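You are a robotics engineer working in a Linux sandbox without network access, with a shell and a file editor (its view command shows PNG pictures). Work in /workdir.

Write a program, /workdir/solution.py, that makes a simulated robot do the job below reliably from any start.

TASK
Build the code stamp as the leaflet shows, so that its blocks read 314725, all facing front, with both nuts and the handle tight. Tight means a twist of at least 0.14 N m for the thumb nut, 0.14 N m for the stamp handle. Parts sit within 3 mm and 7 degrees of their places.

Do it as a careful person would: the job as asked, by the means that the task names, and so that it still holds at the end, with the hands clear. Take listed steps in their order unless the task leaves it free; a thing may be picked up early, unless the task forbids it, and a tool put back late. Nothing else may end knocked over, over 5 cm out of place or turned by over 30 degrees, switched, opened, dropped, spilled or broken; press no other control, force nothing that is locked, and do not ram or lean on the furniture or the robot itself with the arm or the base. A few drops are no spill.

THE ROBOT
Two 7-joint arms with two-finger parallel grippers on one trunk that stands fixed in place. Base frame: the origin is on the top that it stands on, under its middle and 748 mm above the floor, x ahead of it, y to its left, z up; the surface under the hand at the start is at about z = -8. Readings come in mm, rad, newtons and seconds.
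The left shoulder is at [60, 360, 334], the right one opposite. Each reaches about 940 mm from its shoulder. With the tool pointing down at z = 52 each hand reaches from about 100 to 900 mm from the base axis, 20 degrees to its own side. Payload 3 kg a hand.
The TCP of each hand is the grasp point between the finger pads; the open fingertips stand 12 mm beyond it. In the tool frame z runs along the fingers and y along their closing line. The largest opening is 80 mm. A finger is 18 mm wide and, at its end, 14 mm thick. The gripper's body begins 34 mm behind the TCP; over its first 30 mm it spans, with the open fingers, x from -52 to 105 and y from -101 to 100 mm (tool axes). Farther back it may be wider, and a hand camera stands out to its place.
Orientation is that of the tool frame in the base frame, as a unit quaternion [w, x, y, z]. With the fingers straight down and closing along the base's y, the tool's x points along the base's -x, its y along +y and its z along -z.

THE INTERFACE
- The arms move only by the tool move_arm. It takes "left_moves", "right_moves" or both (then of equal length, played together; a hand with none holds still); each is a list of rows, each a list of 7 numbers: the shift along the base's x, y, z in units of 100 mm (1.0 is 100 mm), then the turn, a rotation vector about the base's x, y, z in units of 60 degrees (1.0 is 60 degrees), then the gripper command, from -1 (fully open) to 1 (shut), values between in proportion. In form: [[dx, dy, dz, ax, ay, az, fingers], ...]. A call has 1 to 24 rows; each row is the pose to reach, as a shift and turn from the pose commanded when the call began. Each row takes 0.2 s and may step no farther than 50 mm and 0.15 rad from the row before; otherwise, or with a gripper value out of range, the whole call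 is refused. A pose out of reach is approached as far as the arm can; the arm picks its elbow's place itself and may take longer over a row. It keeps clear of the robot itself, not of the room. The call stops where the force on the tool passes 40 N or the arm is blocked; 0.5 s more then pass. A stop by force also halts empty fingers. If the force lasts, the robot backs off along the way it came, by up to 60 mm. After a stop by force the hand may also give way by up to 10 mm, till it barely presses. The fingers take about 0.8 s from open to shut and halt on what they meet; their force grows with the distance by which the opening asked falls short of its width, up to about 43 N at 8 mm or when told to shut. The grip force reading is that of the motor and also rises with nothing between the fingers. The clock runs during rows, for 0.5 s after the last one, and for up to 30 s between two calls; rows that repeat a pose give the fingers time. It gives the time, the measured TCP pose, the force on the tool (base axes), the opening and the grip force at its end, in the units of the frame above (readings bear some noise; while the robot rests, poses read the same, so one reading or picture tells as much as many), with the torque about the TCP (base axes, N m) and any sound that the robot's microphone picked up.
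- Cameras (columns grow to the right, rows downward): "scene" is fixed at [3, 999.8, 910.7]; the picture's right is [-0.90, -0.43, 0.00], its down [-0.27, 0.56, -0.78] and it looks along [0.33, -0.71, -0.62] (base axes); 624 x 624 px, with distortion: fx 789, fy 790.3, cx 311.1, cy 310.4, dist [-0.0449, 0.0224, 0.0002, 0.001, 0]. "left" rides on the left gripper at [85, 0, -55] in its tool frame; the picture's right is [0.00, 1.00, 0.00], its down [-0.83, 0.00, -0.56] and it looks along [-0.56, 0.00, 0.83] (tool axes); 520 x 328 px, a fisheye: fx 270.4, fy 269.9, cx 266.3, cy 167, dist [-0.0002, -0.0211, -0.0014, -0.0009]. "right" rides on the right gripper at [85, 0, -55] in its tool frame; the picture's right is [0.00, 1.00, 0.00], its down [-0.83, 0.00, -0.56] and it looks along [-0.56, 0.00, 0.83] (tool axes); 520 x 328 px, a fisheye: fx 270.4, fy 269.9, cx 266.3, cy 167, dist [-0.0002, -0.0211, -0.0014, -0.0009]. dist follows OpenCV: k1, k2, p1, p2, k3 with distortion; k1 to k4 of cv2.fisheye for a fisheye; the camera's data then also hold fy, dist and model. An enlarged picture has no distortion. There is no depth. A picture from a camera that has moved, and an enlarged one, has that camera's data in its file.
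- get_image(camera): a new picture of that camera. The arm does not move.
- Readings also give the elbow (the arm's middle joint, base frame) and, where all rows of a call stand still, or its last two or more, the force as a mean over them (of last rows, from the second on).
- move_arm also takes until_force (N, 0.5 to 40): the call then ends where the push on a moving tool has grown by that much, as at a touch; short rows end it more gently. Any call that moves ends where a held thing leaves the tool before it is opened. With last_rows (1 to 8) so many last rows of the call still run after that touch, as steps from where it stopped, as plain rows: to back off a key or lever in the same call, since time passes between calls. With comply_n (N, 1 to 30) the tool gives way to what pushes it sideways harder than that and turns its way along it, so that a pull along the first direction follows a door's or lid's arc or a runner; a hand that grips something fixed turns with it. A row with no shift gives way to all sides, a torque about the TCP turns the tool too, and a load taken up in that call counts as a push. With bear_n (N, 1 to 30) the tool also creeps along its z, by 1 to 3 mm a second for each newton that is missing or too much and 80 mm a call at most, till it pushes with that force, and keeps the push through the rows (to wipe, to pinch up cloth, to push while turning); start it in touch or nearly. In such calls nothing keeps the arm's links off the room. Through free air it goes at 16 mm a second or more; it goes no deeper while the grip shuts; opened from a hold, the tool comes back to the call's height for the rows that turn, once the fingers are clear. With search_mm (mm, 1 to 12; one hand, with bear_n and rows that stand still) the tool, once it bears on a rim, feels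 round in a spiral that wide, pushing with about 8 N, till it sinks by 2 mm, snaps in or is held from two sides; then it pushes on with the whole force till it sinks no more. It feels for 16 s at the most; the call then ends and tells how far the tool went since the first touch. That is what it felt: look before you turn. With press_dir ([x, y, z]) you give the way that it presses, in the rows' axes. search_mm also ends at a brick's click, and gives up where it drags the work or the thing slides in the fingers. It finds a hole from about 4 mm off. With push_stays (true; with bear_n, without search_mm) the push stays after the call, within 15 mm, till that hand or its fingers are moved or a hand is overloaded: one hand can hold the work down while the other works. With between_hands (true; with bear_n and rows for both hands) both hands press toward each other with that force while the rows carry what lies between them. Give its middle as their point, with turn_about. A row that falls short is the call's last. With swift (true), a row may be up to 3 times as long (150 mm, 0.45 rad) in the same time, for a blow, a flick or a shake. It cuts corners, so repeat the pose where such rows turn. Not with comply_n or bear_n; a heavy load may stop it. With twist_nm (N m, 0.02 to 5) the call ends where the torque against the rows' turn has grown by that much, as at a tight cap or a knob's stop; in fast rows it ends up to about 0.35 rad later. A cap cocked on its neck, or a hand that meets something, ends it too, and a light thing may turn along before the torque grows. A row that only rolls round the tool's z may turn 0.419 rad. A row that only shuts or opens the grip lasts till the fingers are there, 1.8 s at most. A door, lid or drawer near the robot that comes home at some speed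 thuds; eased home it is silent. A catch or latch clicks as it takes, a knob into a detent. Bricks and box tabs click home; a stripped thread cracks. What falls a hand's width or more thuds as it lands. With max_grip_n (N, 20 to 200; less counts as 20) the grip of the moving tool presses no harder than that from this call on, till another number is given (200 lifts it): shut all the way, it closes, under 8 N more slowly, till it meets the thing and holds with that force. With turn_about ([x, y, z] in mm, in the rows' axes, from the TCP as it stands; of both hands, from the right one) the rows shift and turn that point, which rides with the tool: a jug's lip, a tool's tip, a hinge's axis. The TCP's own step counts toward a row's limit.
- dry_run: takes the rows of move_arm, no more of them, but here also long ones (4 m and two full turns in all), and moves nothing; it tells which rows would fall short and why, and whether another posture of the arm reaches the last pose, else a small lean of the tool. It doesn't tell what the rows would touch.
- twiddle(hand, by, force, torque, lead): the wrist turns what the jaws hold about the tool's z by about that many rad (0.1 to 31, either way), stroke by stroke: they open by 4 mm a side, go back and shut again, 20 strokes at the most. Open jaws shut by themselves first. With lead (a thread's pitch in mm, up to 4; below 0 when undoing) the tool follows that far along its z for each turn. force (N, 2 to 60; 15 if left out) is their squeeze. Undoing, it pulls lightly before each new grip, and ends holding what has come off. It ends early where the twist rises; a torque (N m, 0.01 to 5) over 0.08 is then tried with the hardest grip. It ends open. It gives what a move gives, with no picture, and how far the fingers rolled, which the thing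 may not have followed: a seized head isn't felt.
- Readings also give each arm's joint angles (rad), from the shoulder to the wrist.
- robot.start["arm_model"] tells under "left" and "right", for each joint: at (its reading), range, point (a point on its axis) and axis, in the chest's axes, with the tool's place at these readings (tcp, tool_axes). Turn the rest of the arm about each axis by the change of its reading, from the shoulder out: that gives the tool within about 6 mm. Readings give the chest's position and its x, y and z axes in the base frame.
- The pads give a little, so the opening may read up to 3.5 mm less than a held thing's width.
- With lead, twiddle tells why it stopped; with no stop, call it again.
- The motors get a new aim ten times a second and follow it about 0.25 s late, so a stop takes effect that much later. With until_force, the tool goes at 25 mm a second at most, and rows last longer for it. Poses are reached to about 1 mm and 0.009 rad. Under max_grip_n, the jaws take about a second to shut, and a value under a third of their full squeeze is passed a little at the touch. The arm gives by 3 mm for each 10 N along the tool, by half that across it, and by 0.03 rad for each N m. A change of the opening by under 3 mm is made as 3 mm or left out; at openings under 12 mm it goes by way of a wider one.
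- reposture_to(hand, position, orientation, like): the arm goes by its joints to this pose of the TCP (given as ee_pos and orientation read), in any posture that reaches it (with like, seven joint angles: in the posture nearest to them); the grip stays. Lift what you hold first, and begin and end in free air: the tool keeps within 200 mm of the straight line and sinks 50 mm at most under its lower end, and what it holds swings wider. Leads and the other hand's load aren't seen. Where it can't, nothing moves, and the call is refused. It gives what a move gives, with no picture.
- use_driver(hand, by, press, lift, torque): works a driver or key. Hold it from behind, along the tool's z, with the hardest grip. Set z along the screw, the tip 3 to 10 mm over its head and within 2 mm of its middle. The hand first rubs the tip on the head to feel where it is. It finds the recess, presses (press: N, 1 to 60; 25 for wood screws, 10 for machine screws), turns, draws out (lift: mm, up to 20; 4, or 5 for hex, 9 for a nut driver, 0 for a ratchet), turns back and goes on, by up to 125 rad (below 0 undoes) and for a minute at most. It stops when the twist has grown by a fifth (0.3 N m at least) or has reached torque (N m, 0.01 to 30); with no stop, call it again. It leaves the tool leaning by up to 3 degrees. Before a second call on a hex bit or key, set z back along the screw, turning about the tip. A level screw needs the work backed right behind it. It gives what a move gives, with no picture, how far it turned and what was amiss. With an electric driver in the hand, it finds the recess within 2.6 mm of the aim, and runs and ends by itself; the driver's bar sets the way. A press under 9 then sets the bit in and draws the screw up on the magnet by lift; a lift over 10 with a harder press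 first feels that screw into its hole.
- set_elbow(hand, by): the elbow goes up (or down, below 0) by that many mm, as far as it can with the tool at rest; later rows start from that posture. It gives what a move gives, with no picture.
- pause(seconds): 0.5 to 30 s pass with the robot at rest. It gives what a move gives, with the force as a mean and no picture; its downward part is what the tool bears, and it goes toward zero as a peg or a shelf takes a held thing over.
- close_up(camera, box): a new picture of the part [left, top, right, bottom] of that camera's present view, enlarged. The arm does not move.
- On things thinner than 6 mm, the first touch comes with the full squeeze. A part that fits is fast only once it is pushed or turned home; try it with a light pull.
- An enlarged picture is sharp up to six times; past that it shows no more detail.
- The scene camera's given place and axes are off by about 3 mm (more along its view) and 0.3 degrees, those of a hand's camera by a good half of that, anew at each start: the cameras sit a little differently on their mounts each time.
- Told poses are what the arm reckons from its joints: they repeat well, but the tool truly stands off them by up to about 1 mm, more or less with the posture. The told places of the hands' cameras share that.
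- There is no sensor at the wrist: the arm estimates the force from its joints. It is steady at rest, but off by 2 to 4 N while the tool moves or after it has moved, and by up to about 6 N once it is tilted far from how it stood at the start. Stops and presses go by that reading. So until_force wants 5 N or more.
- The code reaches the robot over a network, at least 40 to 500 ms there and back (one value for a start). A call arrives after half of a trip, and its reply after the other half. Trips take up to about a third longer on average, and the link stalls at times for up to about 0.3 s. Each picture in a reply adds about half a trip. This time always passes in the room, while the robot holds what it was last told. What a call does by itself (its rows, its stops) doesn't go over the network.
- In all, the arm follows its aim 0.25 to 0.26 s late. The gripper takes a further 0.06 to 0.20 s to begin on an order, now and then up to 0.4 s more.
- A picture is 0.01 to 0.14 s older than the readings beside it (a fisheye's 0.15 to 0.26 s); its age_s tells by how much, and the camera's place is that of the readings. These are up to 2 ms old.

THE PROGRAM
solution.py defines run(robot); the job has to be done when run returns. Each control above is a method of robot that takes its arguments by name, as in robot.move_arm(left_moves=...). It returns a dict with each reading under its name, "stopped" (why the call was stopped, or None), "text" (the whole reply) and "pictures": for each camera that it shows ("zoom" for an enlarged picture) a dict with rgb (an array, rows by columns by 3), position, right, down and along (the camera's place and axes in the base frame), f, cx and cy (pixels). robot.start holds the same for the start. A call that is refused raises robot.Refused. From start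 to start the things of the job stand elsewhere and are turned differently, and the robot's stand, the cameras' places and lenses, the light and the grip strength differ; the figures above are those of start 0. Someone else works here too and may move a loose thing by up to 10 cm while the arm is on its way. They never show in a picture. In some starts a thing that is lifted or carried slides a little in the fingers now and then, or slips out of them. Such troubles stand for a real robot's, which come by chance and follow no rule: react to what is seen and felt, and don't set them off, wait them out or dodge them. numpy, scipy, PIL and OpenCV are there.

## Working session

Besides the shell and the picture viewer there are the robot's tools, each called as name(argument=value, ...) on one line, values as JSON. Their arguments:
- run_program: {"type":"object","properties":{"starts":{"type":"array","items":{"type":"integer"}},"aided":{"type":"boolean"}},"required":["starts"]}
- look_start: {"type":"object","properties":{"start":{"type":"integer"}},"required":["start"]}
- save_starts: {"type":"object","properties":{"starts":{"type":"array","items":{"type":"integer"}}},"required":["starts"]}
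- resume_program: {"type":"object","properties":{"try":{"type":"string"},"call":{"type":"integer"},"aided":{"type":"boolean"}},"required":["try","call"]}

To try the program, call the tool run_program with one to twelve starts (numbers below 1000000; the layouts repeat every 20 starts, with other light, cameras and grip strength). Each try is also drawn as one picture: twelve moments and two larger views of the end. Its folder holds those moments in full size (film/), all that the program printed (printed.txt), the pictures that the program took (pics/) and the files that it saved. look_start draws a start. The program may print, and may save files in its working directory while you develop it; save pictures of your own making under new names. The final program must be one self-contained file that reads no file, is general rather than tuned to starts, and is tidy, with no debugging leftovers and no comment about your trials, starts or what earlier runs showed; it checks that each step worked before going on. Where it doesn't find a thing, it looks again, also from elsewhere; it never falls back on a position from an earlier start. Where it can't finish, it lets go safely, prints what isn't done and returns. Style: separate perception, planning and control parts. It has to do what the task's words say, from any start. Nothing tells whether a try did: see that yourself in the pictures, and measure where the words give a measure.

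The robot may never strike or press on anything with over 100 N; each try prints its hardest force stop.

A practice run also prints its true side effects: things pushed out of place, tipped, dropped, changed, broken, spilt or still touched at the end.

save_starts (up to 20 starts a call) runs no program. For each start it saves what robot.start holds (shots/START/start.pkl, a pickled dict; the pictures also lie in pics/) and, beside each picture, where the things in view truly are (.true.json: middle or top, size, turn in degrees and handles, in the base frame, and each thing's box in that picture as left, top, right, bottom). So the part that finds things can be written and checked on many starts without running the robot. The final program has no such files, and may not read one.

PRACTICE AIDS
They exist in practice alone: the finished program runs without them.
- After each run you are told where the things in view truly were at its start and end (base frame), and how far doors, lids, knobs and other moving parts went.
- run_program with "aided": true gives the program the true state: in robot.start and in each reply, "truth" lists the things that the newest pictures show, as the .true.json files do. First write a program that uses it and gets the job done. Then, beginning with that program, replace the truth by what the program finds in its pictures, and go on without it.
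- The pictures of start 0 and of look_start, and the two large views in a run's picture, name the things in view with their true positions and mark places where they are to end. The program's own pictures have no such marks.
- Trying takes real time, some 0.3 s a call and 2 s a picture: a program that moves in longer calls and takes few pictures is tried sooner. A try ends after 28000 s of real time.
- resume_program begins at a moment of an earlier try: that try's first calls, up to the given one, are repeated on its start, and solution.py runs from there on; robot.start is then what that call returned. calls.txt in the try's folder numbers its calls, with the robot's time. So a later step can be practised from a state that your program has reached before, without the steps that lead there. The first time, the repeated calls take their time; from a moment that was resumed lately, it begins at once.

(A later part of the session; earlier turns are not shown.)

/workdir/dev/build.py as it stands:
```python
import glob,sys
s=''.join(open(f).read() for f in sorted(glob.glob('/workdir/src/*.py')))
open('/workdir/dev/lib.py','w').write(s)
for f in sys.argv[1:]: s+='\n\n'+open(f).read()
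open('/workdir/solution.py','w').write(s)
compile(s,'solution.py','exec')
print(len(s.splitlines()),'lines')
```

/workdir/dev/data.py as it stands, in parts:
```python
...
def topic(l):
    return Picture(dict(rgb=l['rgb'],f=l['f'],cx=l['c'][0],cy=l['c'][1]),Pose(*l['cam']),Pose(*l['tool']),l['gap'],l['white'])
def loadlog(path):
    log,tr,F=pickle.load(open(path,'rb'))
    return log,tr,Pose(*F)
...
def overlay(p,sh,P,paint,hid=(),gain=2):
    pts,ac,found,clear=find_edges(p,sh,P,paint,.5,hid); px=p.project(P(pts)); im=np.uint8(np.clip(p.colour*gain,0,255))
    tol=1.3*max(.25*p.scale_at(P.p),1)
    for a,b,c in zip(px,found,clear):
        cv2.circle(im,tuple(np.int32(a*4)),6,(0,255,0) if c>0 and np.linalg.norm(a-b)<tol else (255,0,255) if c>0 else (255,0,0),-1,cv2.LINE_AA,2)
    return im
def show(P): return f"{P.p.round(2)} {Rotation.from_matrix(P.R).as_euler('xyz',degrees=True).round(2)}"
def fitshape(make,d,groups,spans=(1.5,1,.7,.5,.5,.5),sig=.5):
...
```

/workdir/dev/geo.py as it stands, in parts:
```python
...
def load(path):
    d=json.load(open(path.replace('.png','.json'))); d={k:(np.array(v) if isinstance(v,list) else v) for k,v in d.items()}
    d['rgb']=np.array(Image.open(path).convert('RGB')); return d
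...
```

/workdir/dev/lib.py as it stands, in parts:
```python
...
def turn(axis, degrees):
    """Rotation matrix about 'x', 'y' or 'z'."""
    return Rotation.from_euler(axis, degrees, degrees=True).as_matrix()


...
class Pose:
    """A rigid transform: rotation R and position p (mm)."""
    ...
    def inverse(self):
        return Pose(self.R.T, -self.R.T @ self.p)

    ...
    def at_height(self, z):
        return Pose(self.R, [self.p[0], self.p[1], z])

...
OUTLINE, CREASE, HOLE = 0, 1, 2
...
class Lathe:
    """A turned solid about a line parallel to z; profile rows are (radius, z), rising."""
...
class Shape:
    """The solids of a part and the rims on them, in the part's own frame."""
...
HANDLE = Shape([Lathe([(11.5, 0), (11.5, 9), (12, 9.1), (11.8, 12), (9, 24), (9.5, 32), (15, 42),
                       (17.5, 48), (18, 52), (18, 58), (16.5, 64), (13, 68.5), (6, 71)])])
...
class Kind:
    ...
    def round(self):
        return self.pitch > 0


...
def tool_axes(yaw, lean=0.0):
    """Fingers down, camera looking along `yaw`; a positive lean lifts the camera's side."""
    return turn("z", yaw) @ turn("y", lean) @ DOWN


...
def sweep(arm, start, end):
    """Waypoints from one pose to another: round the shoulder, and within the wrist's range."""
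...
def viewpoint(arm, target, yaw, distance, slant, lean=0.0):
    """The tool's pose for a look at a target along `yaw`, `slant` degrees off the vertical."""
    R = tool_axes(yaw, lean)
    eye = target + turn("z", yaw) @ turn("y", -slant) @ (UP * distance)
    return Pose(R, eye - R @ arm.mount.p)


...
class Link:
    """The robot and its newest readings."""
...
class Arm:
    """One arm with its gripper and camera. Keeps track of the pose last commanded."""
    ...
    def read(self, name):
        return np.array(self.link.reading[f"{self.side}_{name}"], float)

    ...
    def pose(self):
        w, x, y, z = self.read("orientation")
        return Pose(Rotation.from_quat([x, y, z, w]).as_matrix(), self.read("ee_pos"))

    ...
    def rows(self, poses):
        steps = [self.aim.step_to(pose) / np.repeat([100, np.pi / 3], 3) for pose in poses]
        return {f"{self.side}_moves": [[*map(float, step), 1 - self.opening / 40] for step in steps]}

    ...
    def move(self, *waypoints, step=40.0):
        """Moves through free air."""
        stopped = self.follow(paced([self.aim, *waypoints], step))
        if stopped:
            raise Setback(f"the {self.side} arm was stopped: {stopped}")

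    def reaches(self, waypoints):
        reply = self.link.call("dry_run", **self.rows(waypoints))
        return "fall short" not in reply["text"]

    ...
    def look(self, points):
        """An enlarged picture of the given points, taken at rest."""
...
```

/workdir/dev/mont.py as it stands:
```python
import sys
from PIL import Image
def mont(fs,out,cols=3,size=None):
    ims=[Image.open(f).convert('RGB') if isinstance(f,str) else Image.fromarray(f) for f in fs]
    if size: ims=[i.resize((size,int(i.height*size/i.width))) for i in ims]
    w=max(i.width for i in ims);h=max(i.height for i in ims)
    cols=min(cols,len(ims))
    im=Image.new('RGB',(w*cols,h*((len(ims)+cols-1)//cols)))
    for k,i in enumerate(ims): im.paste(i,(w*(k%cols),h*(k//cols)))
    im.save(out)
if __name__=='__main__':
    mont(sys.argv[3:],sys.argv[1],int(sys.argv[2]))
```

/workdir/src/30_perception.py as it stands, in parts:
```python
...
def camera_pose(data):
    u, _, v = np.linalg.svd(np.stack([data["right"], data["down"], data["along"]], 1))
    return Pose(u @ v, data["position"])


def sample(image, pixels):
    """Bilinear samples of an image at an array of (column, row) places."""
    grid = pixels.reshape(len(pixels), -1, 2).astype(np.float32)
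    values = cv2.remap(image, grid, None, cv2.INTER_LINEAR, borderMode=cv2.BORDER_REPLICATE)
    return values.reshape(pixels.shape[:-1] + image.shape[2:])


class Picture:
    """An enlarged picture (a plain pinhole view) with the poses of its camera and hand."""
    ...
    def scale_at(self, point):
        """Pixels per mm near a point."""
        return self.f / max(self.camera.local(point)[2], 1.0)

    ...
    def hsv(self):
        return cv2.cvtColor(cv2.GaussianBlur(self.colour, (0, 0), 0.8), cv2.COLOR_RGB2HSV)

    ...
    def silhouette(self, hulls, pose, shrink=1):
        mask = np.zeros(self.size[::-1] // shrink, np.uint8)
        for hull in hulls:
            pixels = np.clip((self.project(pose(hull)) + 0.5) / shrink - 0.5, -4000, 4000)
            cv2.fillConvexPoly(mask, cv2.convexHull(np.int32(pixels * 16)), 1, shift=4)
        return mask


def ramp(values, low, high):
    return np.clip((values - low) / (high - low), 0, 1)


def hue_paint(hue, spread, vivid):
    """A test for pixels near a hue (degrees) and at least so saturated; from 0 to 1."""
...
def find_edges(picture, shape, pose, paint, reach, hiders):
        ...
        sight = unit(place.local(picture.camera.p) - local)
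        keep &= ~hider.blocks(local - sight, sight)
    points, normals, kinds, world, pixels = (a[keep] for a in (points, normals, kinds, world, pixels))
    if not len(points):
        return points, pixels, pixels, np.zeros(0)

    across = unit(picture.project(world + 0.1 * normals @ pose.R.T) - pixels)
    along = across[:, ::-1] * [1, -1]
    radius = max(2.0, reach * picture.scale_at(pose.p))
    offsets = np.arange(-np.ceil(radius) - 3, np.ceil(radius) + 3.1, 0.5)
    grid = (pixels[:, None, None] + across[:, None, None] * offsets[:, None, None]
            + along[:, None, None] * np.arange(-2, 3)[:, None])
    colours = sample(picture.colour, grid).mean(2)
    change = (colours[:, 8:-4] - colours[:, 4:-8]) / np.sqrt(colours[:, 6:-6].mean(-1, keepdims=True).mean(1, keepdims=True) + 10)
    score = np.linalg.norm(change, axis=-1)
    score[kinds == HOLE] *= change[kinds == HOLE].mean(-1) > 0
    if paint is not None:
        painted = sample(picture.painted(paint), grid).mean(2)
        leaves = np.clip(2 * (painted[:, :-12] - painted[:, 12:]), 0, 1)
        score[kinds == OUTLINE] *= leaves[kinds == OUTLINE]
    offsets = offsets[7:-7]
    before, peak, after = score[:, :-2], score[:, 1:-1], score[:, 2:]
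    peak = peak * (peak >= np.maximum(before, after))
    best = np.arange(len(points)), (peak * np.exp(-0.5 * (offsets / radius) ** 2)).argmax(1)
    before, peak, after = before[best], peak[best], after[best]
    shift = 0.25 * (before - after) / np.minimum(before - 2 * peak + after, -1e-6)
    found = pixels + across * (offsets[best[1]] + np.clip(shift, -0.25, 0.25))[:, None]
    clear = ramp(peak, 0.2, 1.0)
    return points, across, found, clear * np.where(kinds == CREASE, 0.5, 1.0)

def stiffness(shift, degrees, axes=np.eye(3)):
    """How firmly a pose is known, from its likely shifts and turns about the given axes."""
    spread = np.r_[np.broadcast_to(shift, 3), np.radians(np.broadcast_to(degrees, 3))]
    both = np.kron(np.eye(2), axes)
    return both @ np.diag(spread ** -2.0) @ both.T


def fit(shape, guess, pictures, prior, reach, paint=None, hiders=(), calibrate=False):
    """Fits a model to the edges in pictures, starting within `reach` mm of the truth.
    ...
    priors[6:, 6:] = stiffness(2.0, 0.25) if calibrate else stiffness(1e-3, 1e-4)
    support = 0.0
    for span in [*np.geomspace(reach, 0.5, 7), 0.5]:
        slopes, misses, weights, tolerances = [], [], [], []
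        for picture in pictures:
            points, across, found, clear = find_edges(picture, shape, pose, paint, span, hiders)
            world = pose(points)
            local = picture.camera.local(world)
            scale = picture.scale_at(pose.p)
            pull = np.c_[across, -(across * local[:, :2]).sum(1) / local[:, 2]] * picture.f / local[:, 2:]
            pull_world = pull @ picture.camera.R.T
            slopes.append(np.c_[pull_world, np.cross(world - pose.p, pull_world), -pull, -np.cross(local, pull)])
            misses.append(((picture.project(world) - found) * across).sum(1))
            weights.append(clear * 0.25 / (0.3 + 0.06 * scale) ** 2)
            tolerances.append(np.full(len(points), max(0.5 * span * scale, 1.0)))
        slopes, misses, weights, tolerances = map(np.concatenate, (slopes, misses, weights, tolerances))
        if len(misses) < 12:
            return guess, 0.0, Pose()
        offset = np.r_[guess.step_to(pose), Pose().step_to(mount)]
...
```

View /tmp/m.png

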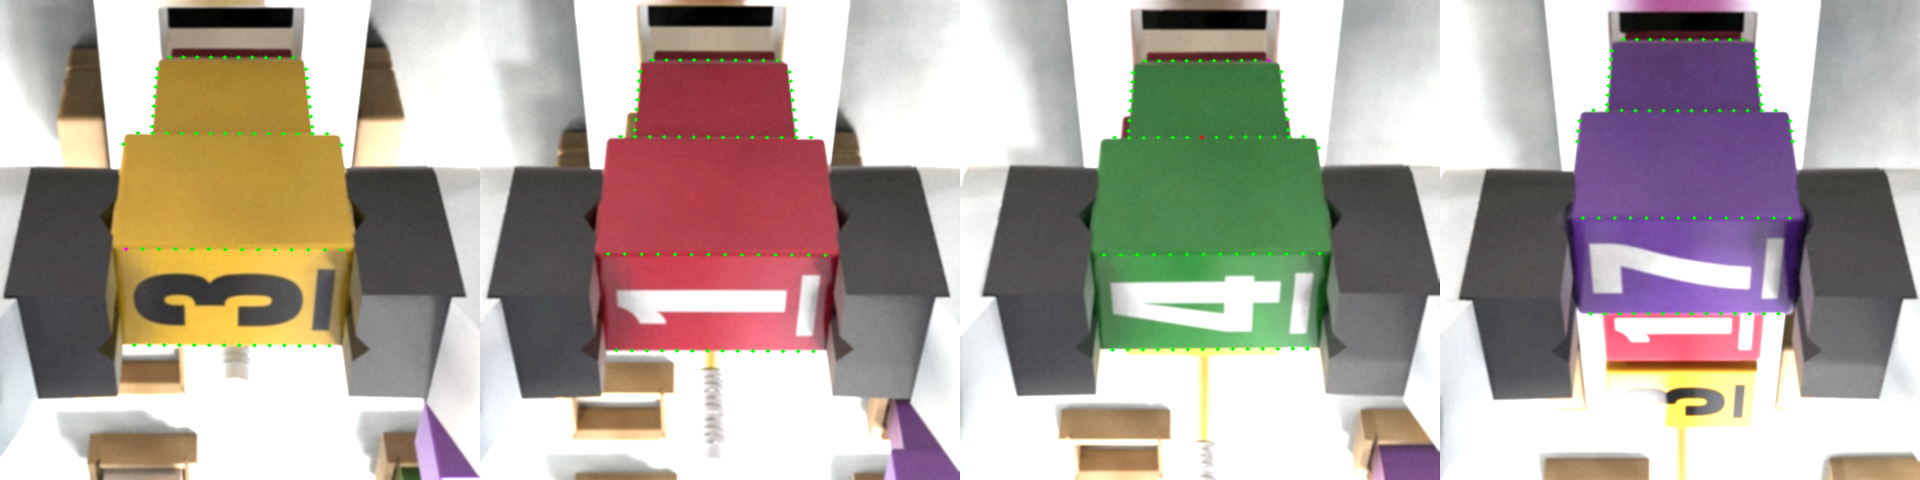

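```bash
cd /workdir && python3 - <<'E'
import sys; sys.path.insert(0,'/workdir/dev')
from data import *
log,tr,F=loadlog('/workdir/runs/009_start5/log.pkl')
old=pickle.load(open('/workdir/runs/005_start10/log.pkl','rb')); print([l['tag'] for l in old])
def op(l): return Picture(l['pic'],camera_pose(l['pic']),Pose(l['pose'][1],l['pose'][0]),80,np.ones(3))
ls=[l for l in log if not isinstance(l['tag'],str) and 'handle' in l['tag'][0]]; t=ls[0]['tag'][1]
pics=[topic(l) for l in ls]; paint=hue_paint(28,17,.3)
P,s,_=fit(HANDLE,Pose(p=np.array(t['centre'])-[0,0,35.5]),pics,stiffness(3,.1),3,paint); print(show(F.inverse()@P),s)
p2=[op(l) for l in old if 'handle' in l['tag']]
out=[overlay(p,HANDLE,P,paint,gain=2.5) for p in pics]
for p in p2:
    Q,s,_=fit(HANDLE,Pose(p=[289,-234,4.5]),[p],stiffness((3,3,.3),.1),4,paint); print(show(Q),s); out.append(overlay(p,HANDLE,Q,paint,gain=1.8))
mont(out,'/tmp/m.png',3,520)
tops=pickle.load(open('/workdir/dev/tops.pkl','rb')); rows=[]
for n,t in tops.items():
    edge=np.median(t[20:200,10:25].reshape(-1,3),0); ink=np.linalg.norm(t-edge,axis=-1); ink/=np.percentile(ink,90)
    small=cv2.resize(np.float32(ink[10:230,25:145]),(12,22),interpolation=cv2.INTER_AREA)
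    rows.append([''.join('#' if v>.5 else '.' for v in r) for r in small])
open('/workdir/dev/glyphs.txt','w').write('\n'.join('  '.join(r) for r in zip(*rows)))
E
cat dev/glyphs.txt
```

```text
['frame', 'frame', 'frame', 'frame', 'frame', 'frameL', 'frameL', 'frameL', 'frameL', 'three', 'three', 'three', 'three', 'three', 'plate', 'plate', 'plate', 'plate', 'plate', 'plateL', 'plateL', 'plateL', 'nut', 'nut', 'nut', 'nut', 'handle', 'handle', 'handle', 'handle']
[293.24 -39.86 -18.55] [ 0.28  0.06 79.22] 0.3834296724470135
[ 288.56 -232.38    5.46] [0.   0.04 0.  ] 0.4801587301587302
[ 291.01 -234.18    4.73] [0.01 0.01 0.  ] 0.3531746031746032
[ 289.12 -236.7     4.92] [ 0.02 -0.02 -0.  ] 0.33858267716535434
[ 290.29 -235.92    5.24] [ 0.15 -0.06 -0.  ] 0.38223938223938225
............  ............  ............  ............  ............  ............
...#####....  ......###...  ....#####...  ..########..  ....#####...  ..########..
..#######...  .....####...  ....#####...  ..########..  ...#######..  ..########..
..########..  ...######...  ...######...  ..########..  ..########..  ..########..
.####.####..  ...######...  ...######...  ......####..  ..####.####.  ..####......
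.####..###..  ...#.####...  ...######...  ......####..  ..###..####.  ..###.......
......####..  .....####...  ...##.###...  ......###...  ..###..####.  ..#######...
.....#####..  .....####...  ..###.###...  .....####...  ..###..####.  ..########..
.....####...  .....####...  ..###.###...  .....####...  .......###..  ..########..
.....#####..  .....####...  ..###.###...  ....####....  ......####..  ..###..####.
......####..  .....####...  ..##..###...  ....####....  .....####...  .......####.
.......###..  .....####...  .###..###...  ....####....  ....####....  .......####.
.####..###..  .....####...  .#########..  ...####.....  ....####....  ..###..####.
.####..###..  .....####...  .#########..  ...####.....  ...####.....  ..###..####.
.####.####..  .....####...  .#########..  ...####.....  ...###......  ..###..###..
..########..  .....####...  ......####..  ...####.....  ..#########.  ..########..
..#######...  .....####...  ......###...  ...####.....  ..#########.  ..########..
...#####....  .....####...  ......###...  ...####.....  ..#########.  ...######...
............  ............  ............  ............  ............  ............
.##########.  .##########.  .##########.  .##########.  ..#########.  .##########.
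.##########.  .##########.  .##########.  .##########.  .##########.  .##########.
............  ............  ............  ............  ............  ............
```

View /tmp/m.png

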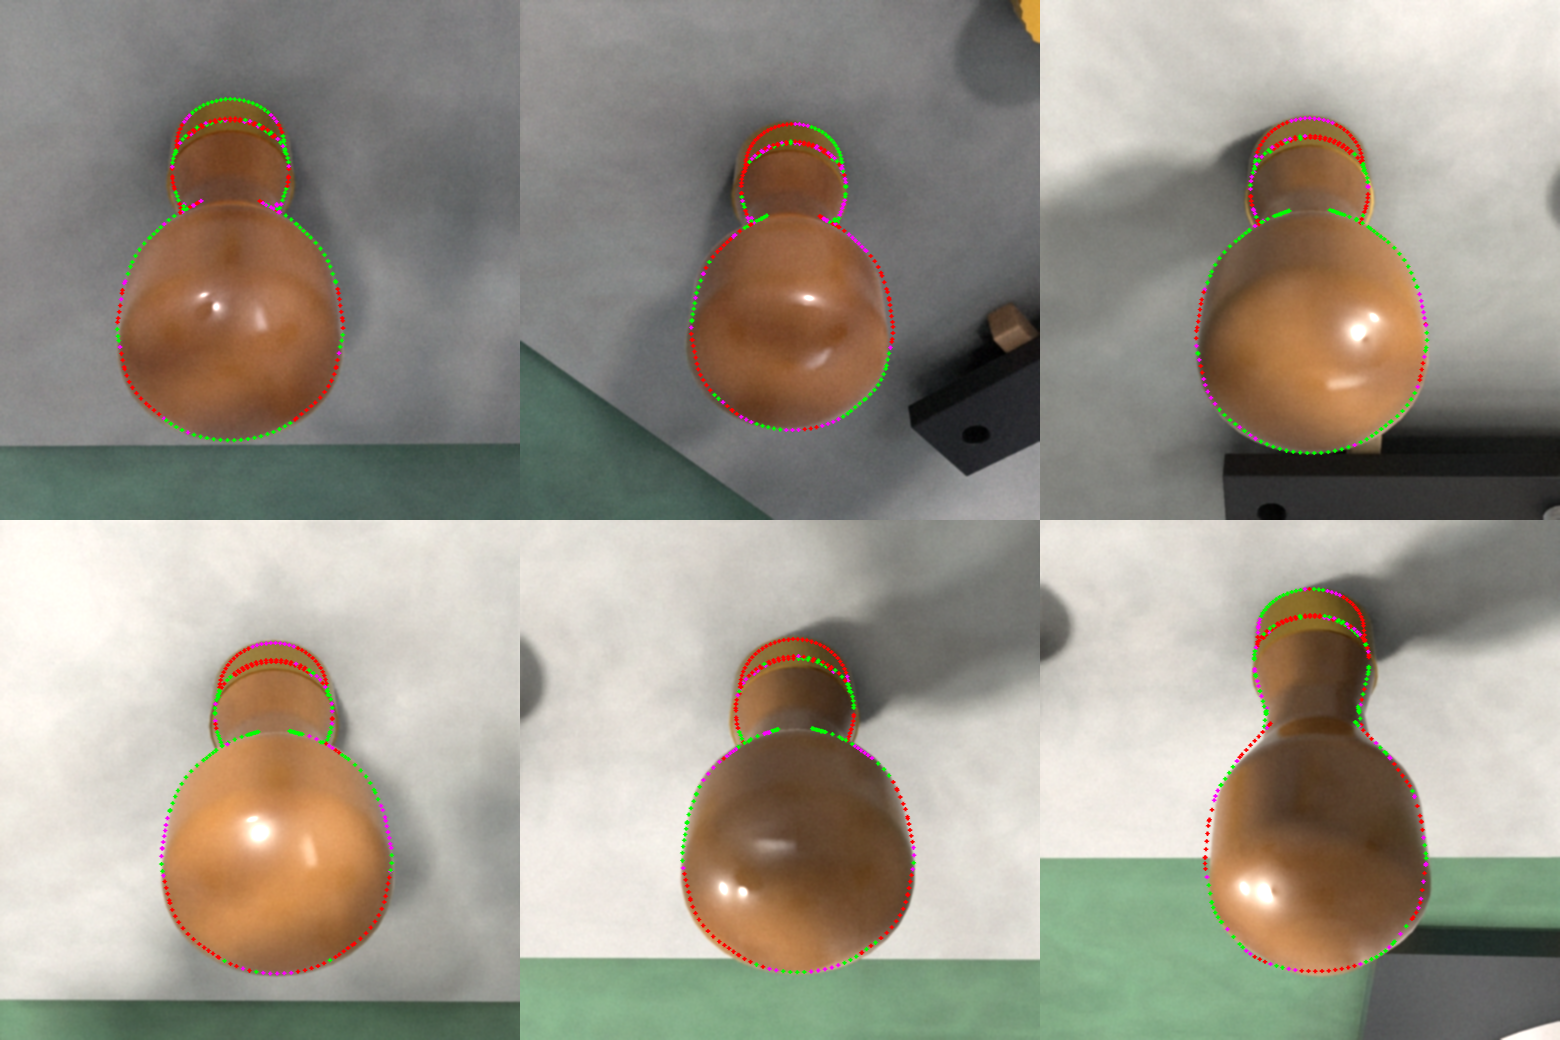

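```bash
cd /workdir && cat > dev/side.py <<'E'
import pickle
LOG=[]
def keep(p,tag,**k):
    LOG.append(dict(tag=tag,rgb=p.rgb,f=p.f,c=p.centre,cam=(p.camera.R,p.camera.p),tool=(p.tool.R,p.tool.p),gap=p.gap,white=p.white,**k)); return p
def run(robot):
    link=Link(robot); L,R=Arm(link,'left'),Arm(link,'right')
    def go(a,T):
        z=max(a.aim.p[2],T.p[2]); a.move(a.aim.at_height(z),*sweep(a,a.aim.at_height(z),T.at_height(z)),T)
    R.move(R.aim.at_height(380)); go(R,Pose(tool_axes(0),[380,-600,380]))
    t=[t for t in robot.start['truth'] if 'handle' in t['name']][0]; C=np.array(t['centre'])
    for psi,sl,ln in ((0,15,10),(-60,15,10),(-120,15,10),(-170,15,10),(-90,40,0),(-20,40,0)):
        T=viewpoint(L,C,psi,170,sl,ln)
        if not L.reaches([*sweep(L,L.aim,T)]): continue
        go(L,T); p=keep(L.look(C+28*np.array(list(product((-1,1),repeat=3)))),('handle',t))
    pickle.dump((LOG,[],(np.eye(3),np.zeros(3))),open('log.pkl','wb'))
E
python3 dev/build.py dev/side.py
```

```text
891 lines
```

run_program(starts=[15], aided=true)

```text
start 15: the program ran to its end; ended at 36 s after 27 calls; force stops 0; side effects: none; picture: runs/015_start15/film.png
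truly, at the start (base frame, mm): number one block middle [385.0, 321.0, 23.0], turned -101.0 degrees; number two block middle [326.0, 383.0, 23.0], turned -101.0 degrees; number three block middle [367.0, 223.0, 23.0], turned -101.0 degrees; number four block middle [307.0, 285.0, 23.0], turned -101.0 degrees; number five block middle [395.0, 370.0, 23.0], turned -101.0 degrees; number seven block middle [298.0, 236.0, 23.0], turned -101.0 degrees; back plate middle [325.0, -156.0, 26.0], turned -101.0 degrees; thumb nut middle [249.0, -70.0, 14.0], turned -101.0 degrees; thumb nut middle [238.0, -129.0, 14.0], turned -101.0 degrees; stamp handle middle [281.0, -205.0, 23.0], turned -11.0 degrees; leaflet middle [613.0, 23.0, 127.0], turned -101.0 degrees; red t-shirt middle [499.0, 562.0, 31.0], its own corners (two of the hem, then the upper outer ends) [[434.0, 581.0, 0.0], [493.0, 563.0, 0.0], [516.0, 467.0, 2.0], [455.0, 634.0, 0.0]], the middle of its top edge [595.0, 520.0, 0.0], 19% lying open; number six block middle [317.0, 334.0, 23.0], turned -101.0 degrees; returns basket middle [506.0, 552.0, 27.0], turned -101.0 degrees; number zero block middle [376.0, 272.0, 23.0], turned -101.0 degrees; stamp frame middle [319.0, 79.0, 35.0], turned -101.0 degrees
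truly, at the end (base frame, mm): number one block middle [385.0, 321.0, 23.0], turned -101.0 degrees; number two block middle [326.0, 383.0, 23.0], turned -101.0 degrees; number three block middle [367.0, 223.0, 23.0], turned -101.0 degrees; number four block middle [307.0, 285.0, 23.0], turned -101.0 degrees; number five block middle [395.0, 370.0, 23.0], turned -101.0 degrees; number seven block middle [298.0, 236.0, 23.0], turned -101.0 degrees; back plate middle [325.0, -156.0, 26.0], turned -101.0 degrees; thumb nut middle [249.0, -70.0, 14.0], turned -101.0 degrees; thumb nut middle [238.0, -129.0, 14.0], turned -101.0 degrees; stamp handle middle [281.0, -205.0, 23.0], turned -11.0 degrees; stamp frame middle [319.0, 79.0, 35.0], turned -101.0 degrees; stamp kit board middle [348.0, 74.0, 9.0], turned -101.0 degrees; leaflet middle [613.0, 23.0, 127.0], turned -101.0 degrees
```

```bash
cd /workdir && python3 - <<'E'
import sys; sys.path.insert(0,'/workdir/dev')
from data import *
log,tr,F=loadlog('/workdir/runs/015_start15/log.pkl'); print(log[0]['tag'])
mont([np.uint8(np.clip(l['rgb']*1.6,0,255)) for l in log],'/tmp/m.png',3,520)
E
```

```text
('handle', {'name': 'stamp handle', 'centre': [281.0, -205.0, 23.0], 'size': [36.0, 36.0, 71.0], 'yaw': -11.0, 'tilt': 84, 'foot_top_z': [-5.0, 52.0]})
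```

View /tmp/m.png

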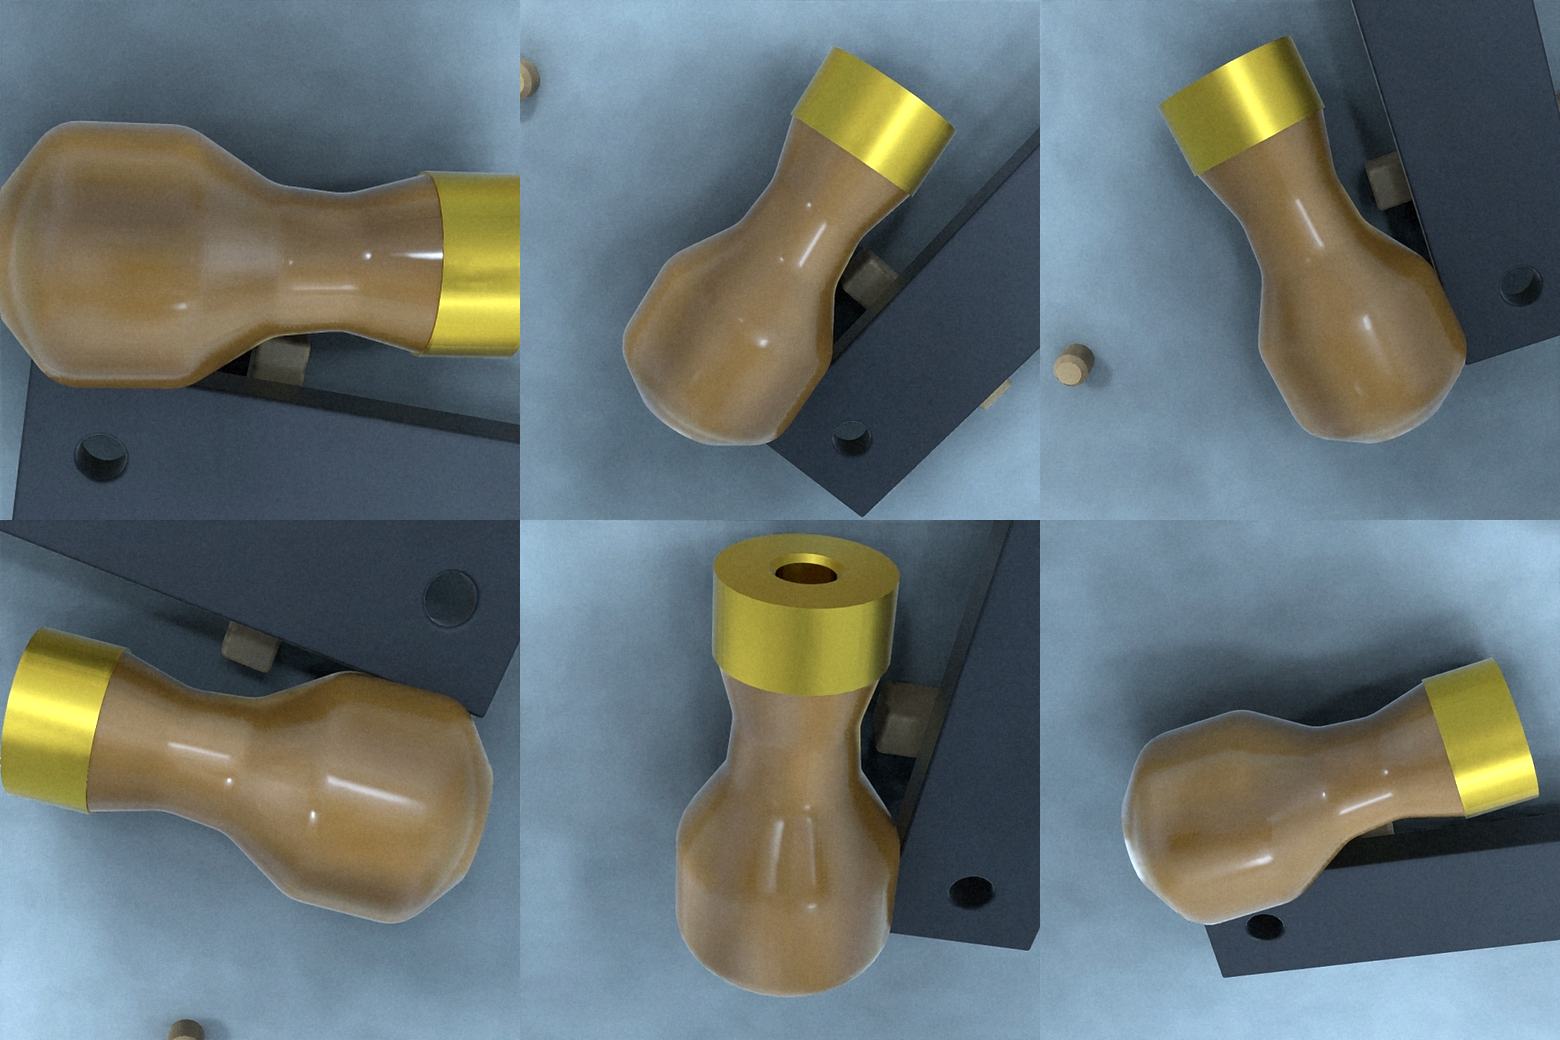

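```bash
cd /workdir && python3 - <<'E'
s=open('src/30_perception.py').read()
old=s[s.index("    if paint is not None:\n        painted"):s.index("    offsets = offsets[7:-7]")]
new='''    if paint is not None:
        painted = sample(picture.painted(paint), grid).mean(2)
        inside = cv2.dilate(painted, np.ones((1, int(2 * scale) + 1), np.uint8), anchor=(int(2 * scale), 0))
        leaves = ramp(inside[:, :-12] - painted[:, 12:], 0, 0.5)
        score[kinds == OUTLINE] *= leaves[kinds == OUTLINE]
'''
s=s.replace(old,new)
s=s.replace('''    radius = max(2.0, reach * picture.scale_at(pose.p))
    offsets = np.arange(-np.ceil(radius) - 3, np.ceil(radius) + 3.1, 0.5)''','''    scale = picture.scale_at(pose.p)
    radius = max(2.0, reach * scale)
    offsets = np.arange(-np.ceil(radius) - 4, np.ceil(radius) + 4.1, 0.5)''')
open('src/30_perception.py','w').write(s)
E
python3 dev/build.py; python3 - <<'E'
import sys; sys.path.insert(0,'/workdir/dev')
from data import *
log,tr,F=loadlog('/workdir/runs/015_start15/log.pkl')
pics=[topic(l) for l in log]
w=np.median(pics[3].rgb[420:,:150].reshape(-1,3),0); w=w/w.mean(); print(w)
for p in pics:p.white=w
def make(d): return Shape([Lathe([(d['r0'],0),(d['r0'],d['z0'])],spacing=1.2),Lathe([(d['r1'],12.5),(d['r2'],d['z2']),(d['r3'],d['z3']),(d['r4'],d['z4']),(d['r4'],d['z5']),(d['r6'],d['z6']),(1,d['z7'])],spacing=1.2)])
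d0=dict(r0=13,z0=13,r1=12.3,r2=9.5,z2=25,r3=10.5,z3=34,r4=18,z4=46,z5=62,r6=11,z6=68.5,z7=71)
paint=hue_paint(32,22,.25); sh=make(d0)
best=None
for yaw in range(0,360,30):
    R=turn('z',yaw+(-11))@turn('x',84); P=Pose(R,np.array([281,-205,23.])-R@[0,0,35.5])
    r=fit(sh,P,pics[:3],stiffness(5,5),5,paint)
    if best is None or r[1]>best[1]: best=r
P=best[0]; P,s,m=fit(sh,P,pics,stiffness(5,5),3,paint,calibrate=True); print(show(P),s,m.p)
G=[[P,[p],paint,stiffness((1,1,.05),1),[]] for p in pics]
d=fitshape(make,d0,G,spans=(2,1.5,1,1,.7,.5,.5,.5),sig=1)
mont([overlay(g[1][0],make(d),g[0],g[2],gain=1.6) for g in G],'/tmp/m.png',3,520)
for p in pics[:2]:
    m=cv2.erode(p.silhouette(sh.hulls,P),np.ones((9,9),np.uint8))>0; h=p.hsv[m]; print([np.percentile(h[:,i],[2,10,50,90,98]).round(2) for i in range(3)])
E
```

```text
876 lines
[0.84 1.02 1.14]
[ 284.28 -170.37   15.89] [83.66 11.07 -4.27] 0.7734537873523281 [ 0.40814254 -2.89767747  4.32620557]
{'r0': 12.87, 'z0': 12.85, 'r1': 12.43, 'r2': 9.52, 'z2': 23.93, 'r3': 10.5, 'z3': 33.31, 'r4': 17.8, 'z4': 45.76, 'z5': 62.42, 'r6': 9.16, 'z6': 70.14, 'z7': 71.69} med 0.39
[array([23.19, 24.84, 27.13, 40.8 , 42.35]), array([0.38, 0.45, 0.53, 0.72, 0.74]), array([ 72.63,  77.8 ,  95.93, 116.77, 159.63])]
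[array([24.35, 25.44, 27.07, 41.42, 42.69]), array([0.4 , 0.48, 0.54, 0.73, 0.74]), array([ 73.16,  81.81,  99.85, 133.16, 187.87])]
```

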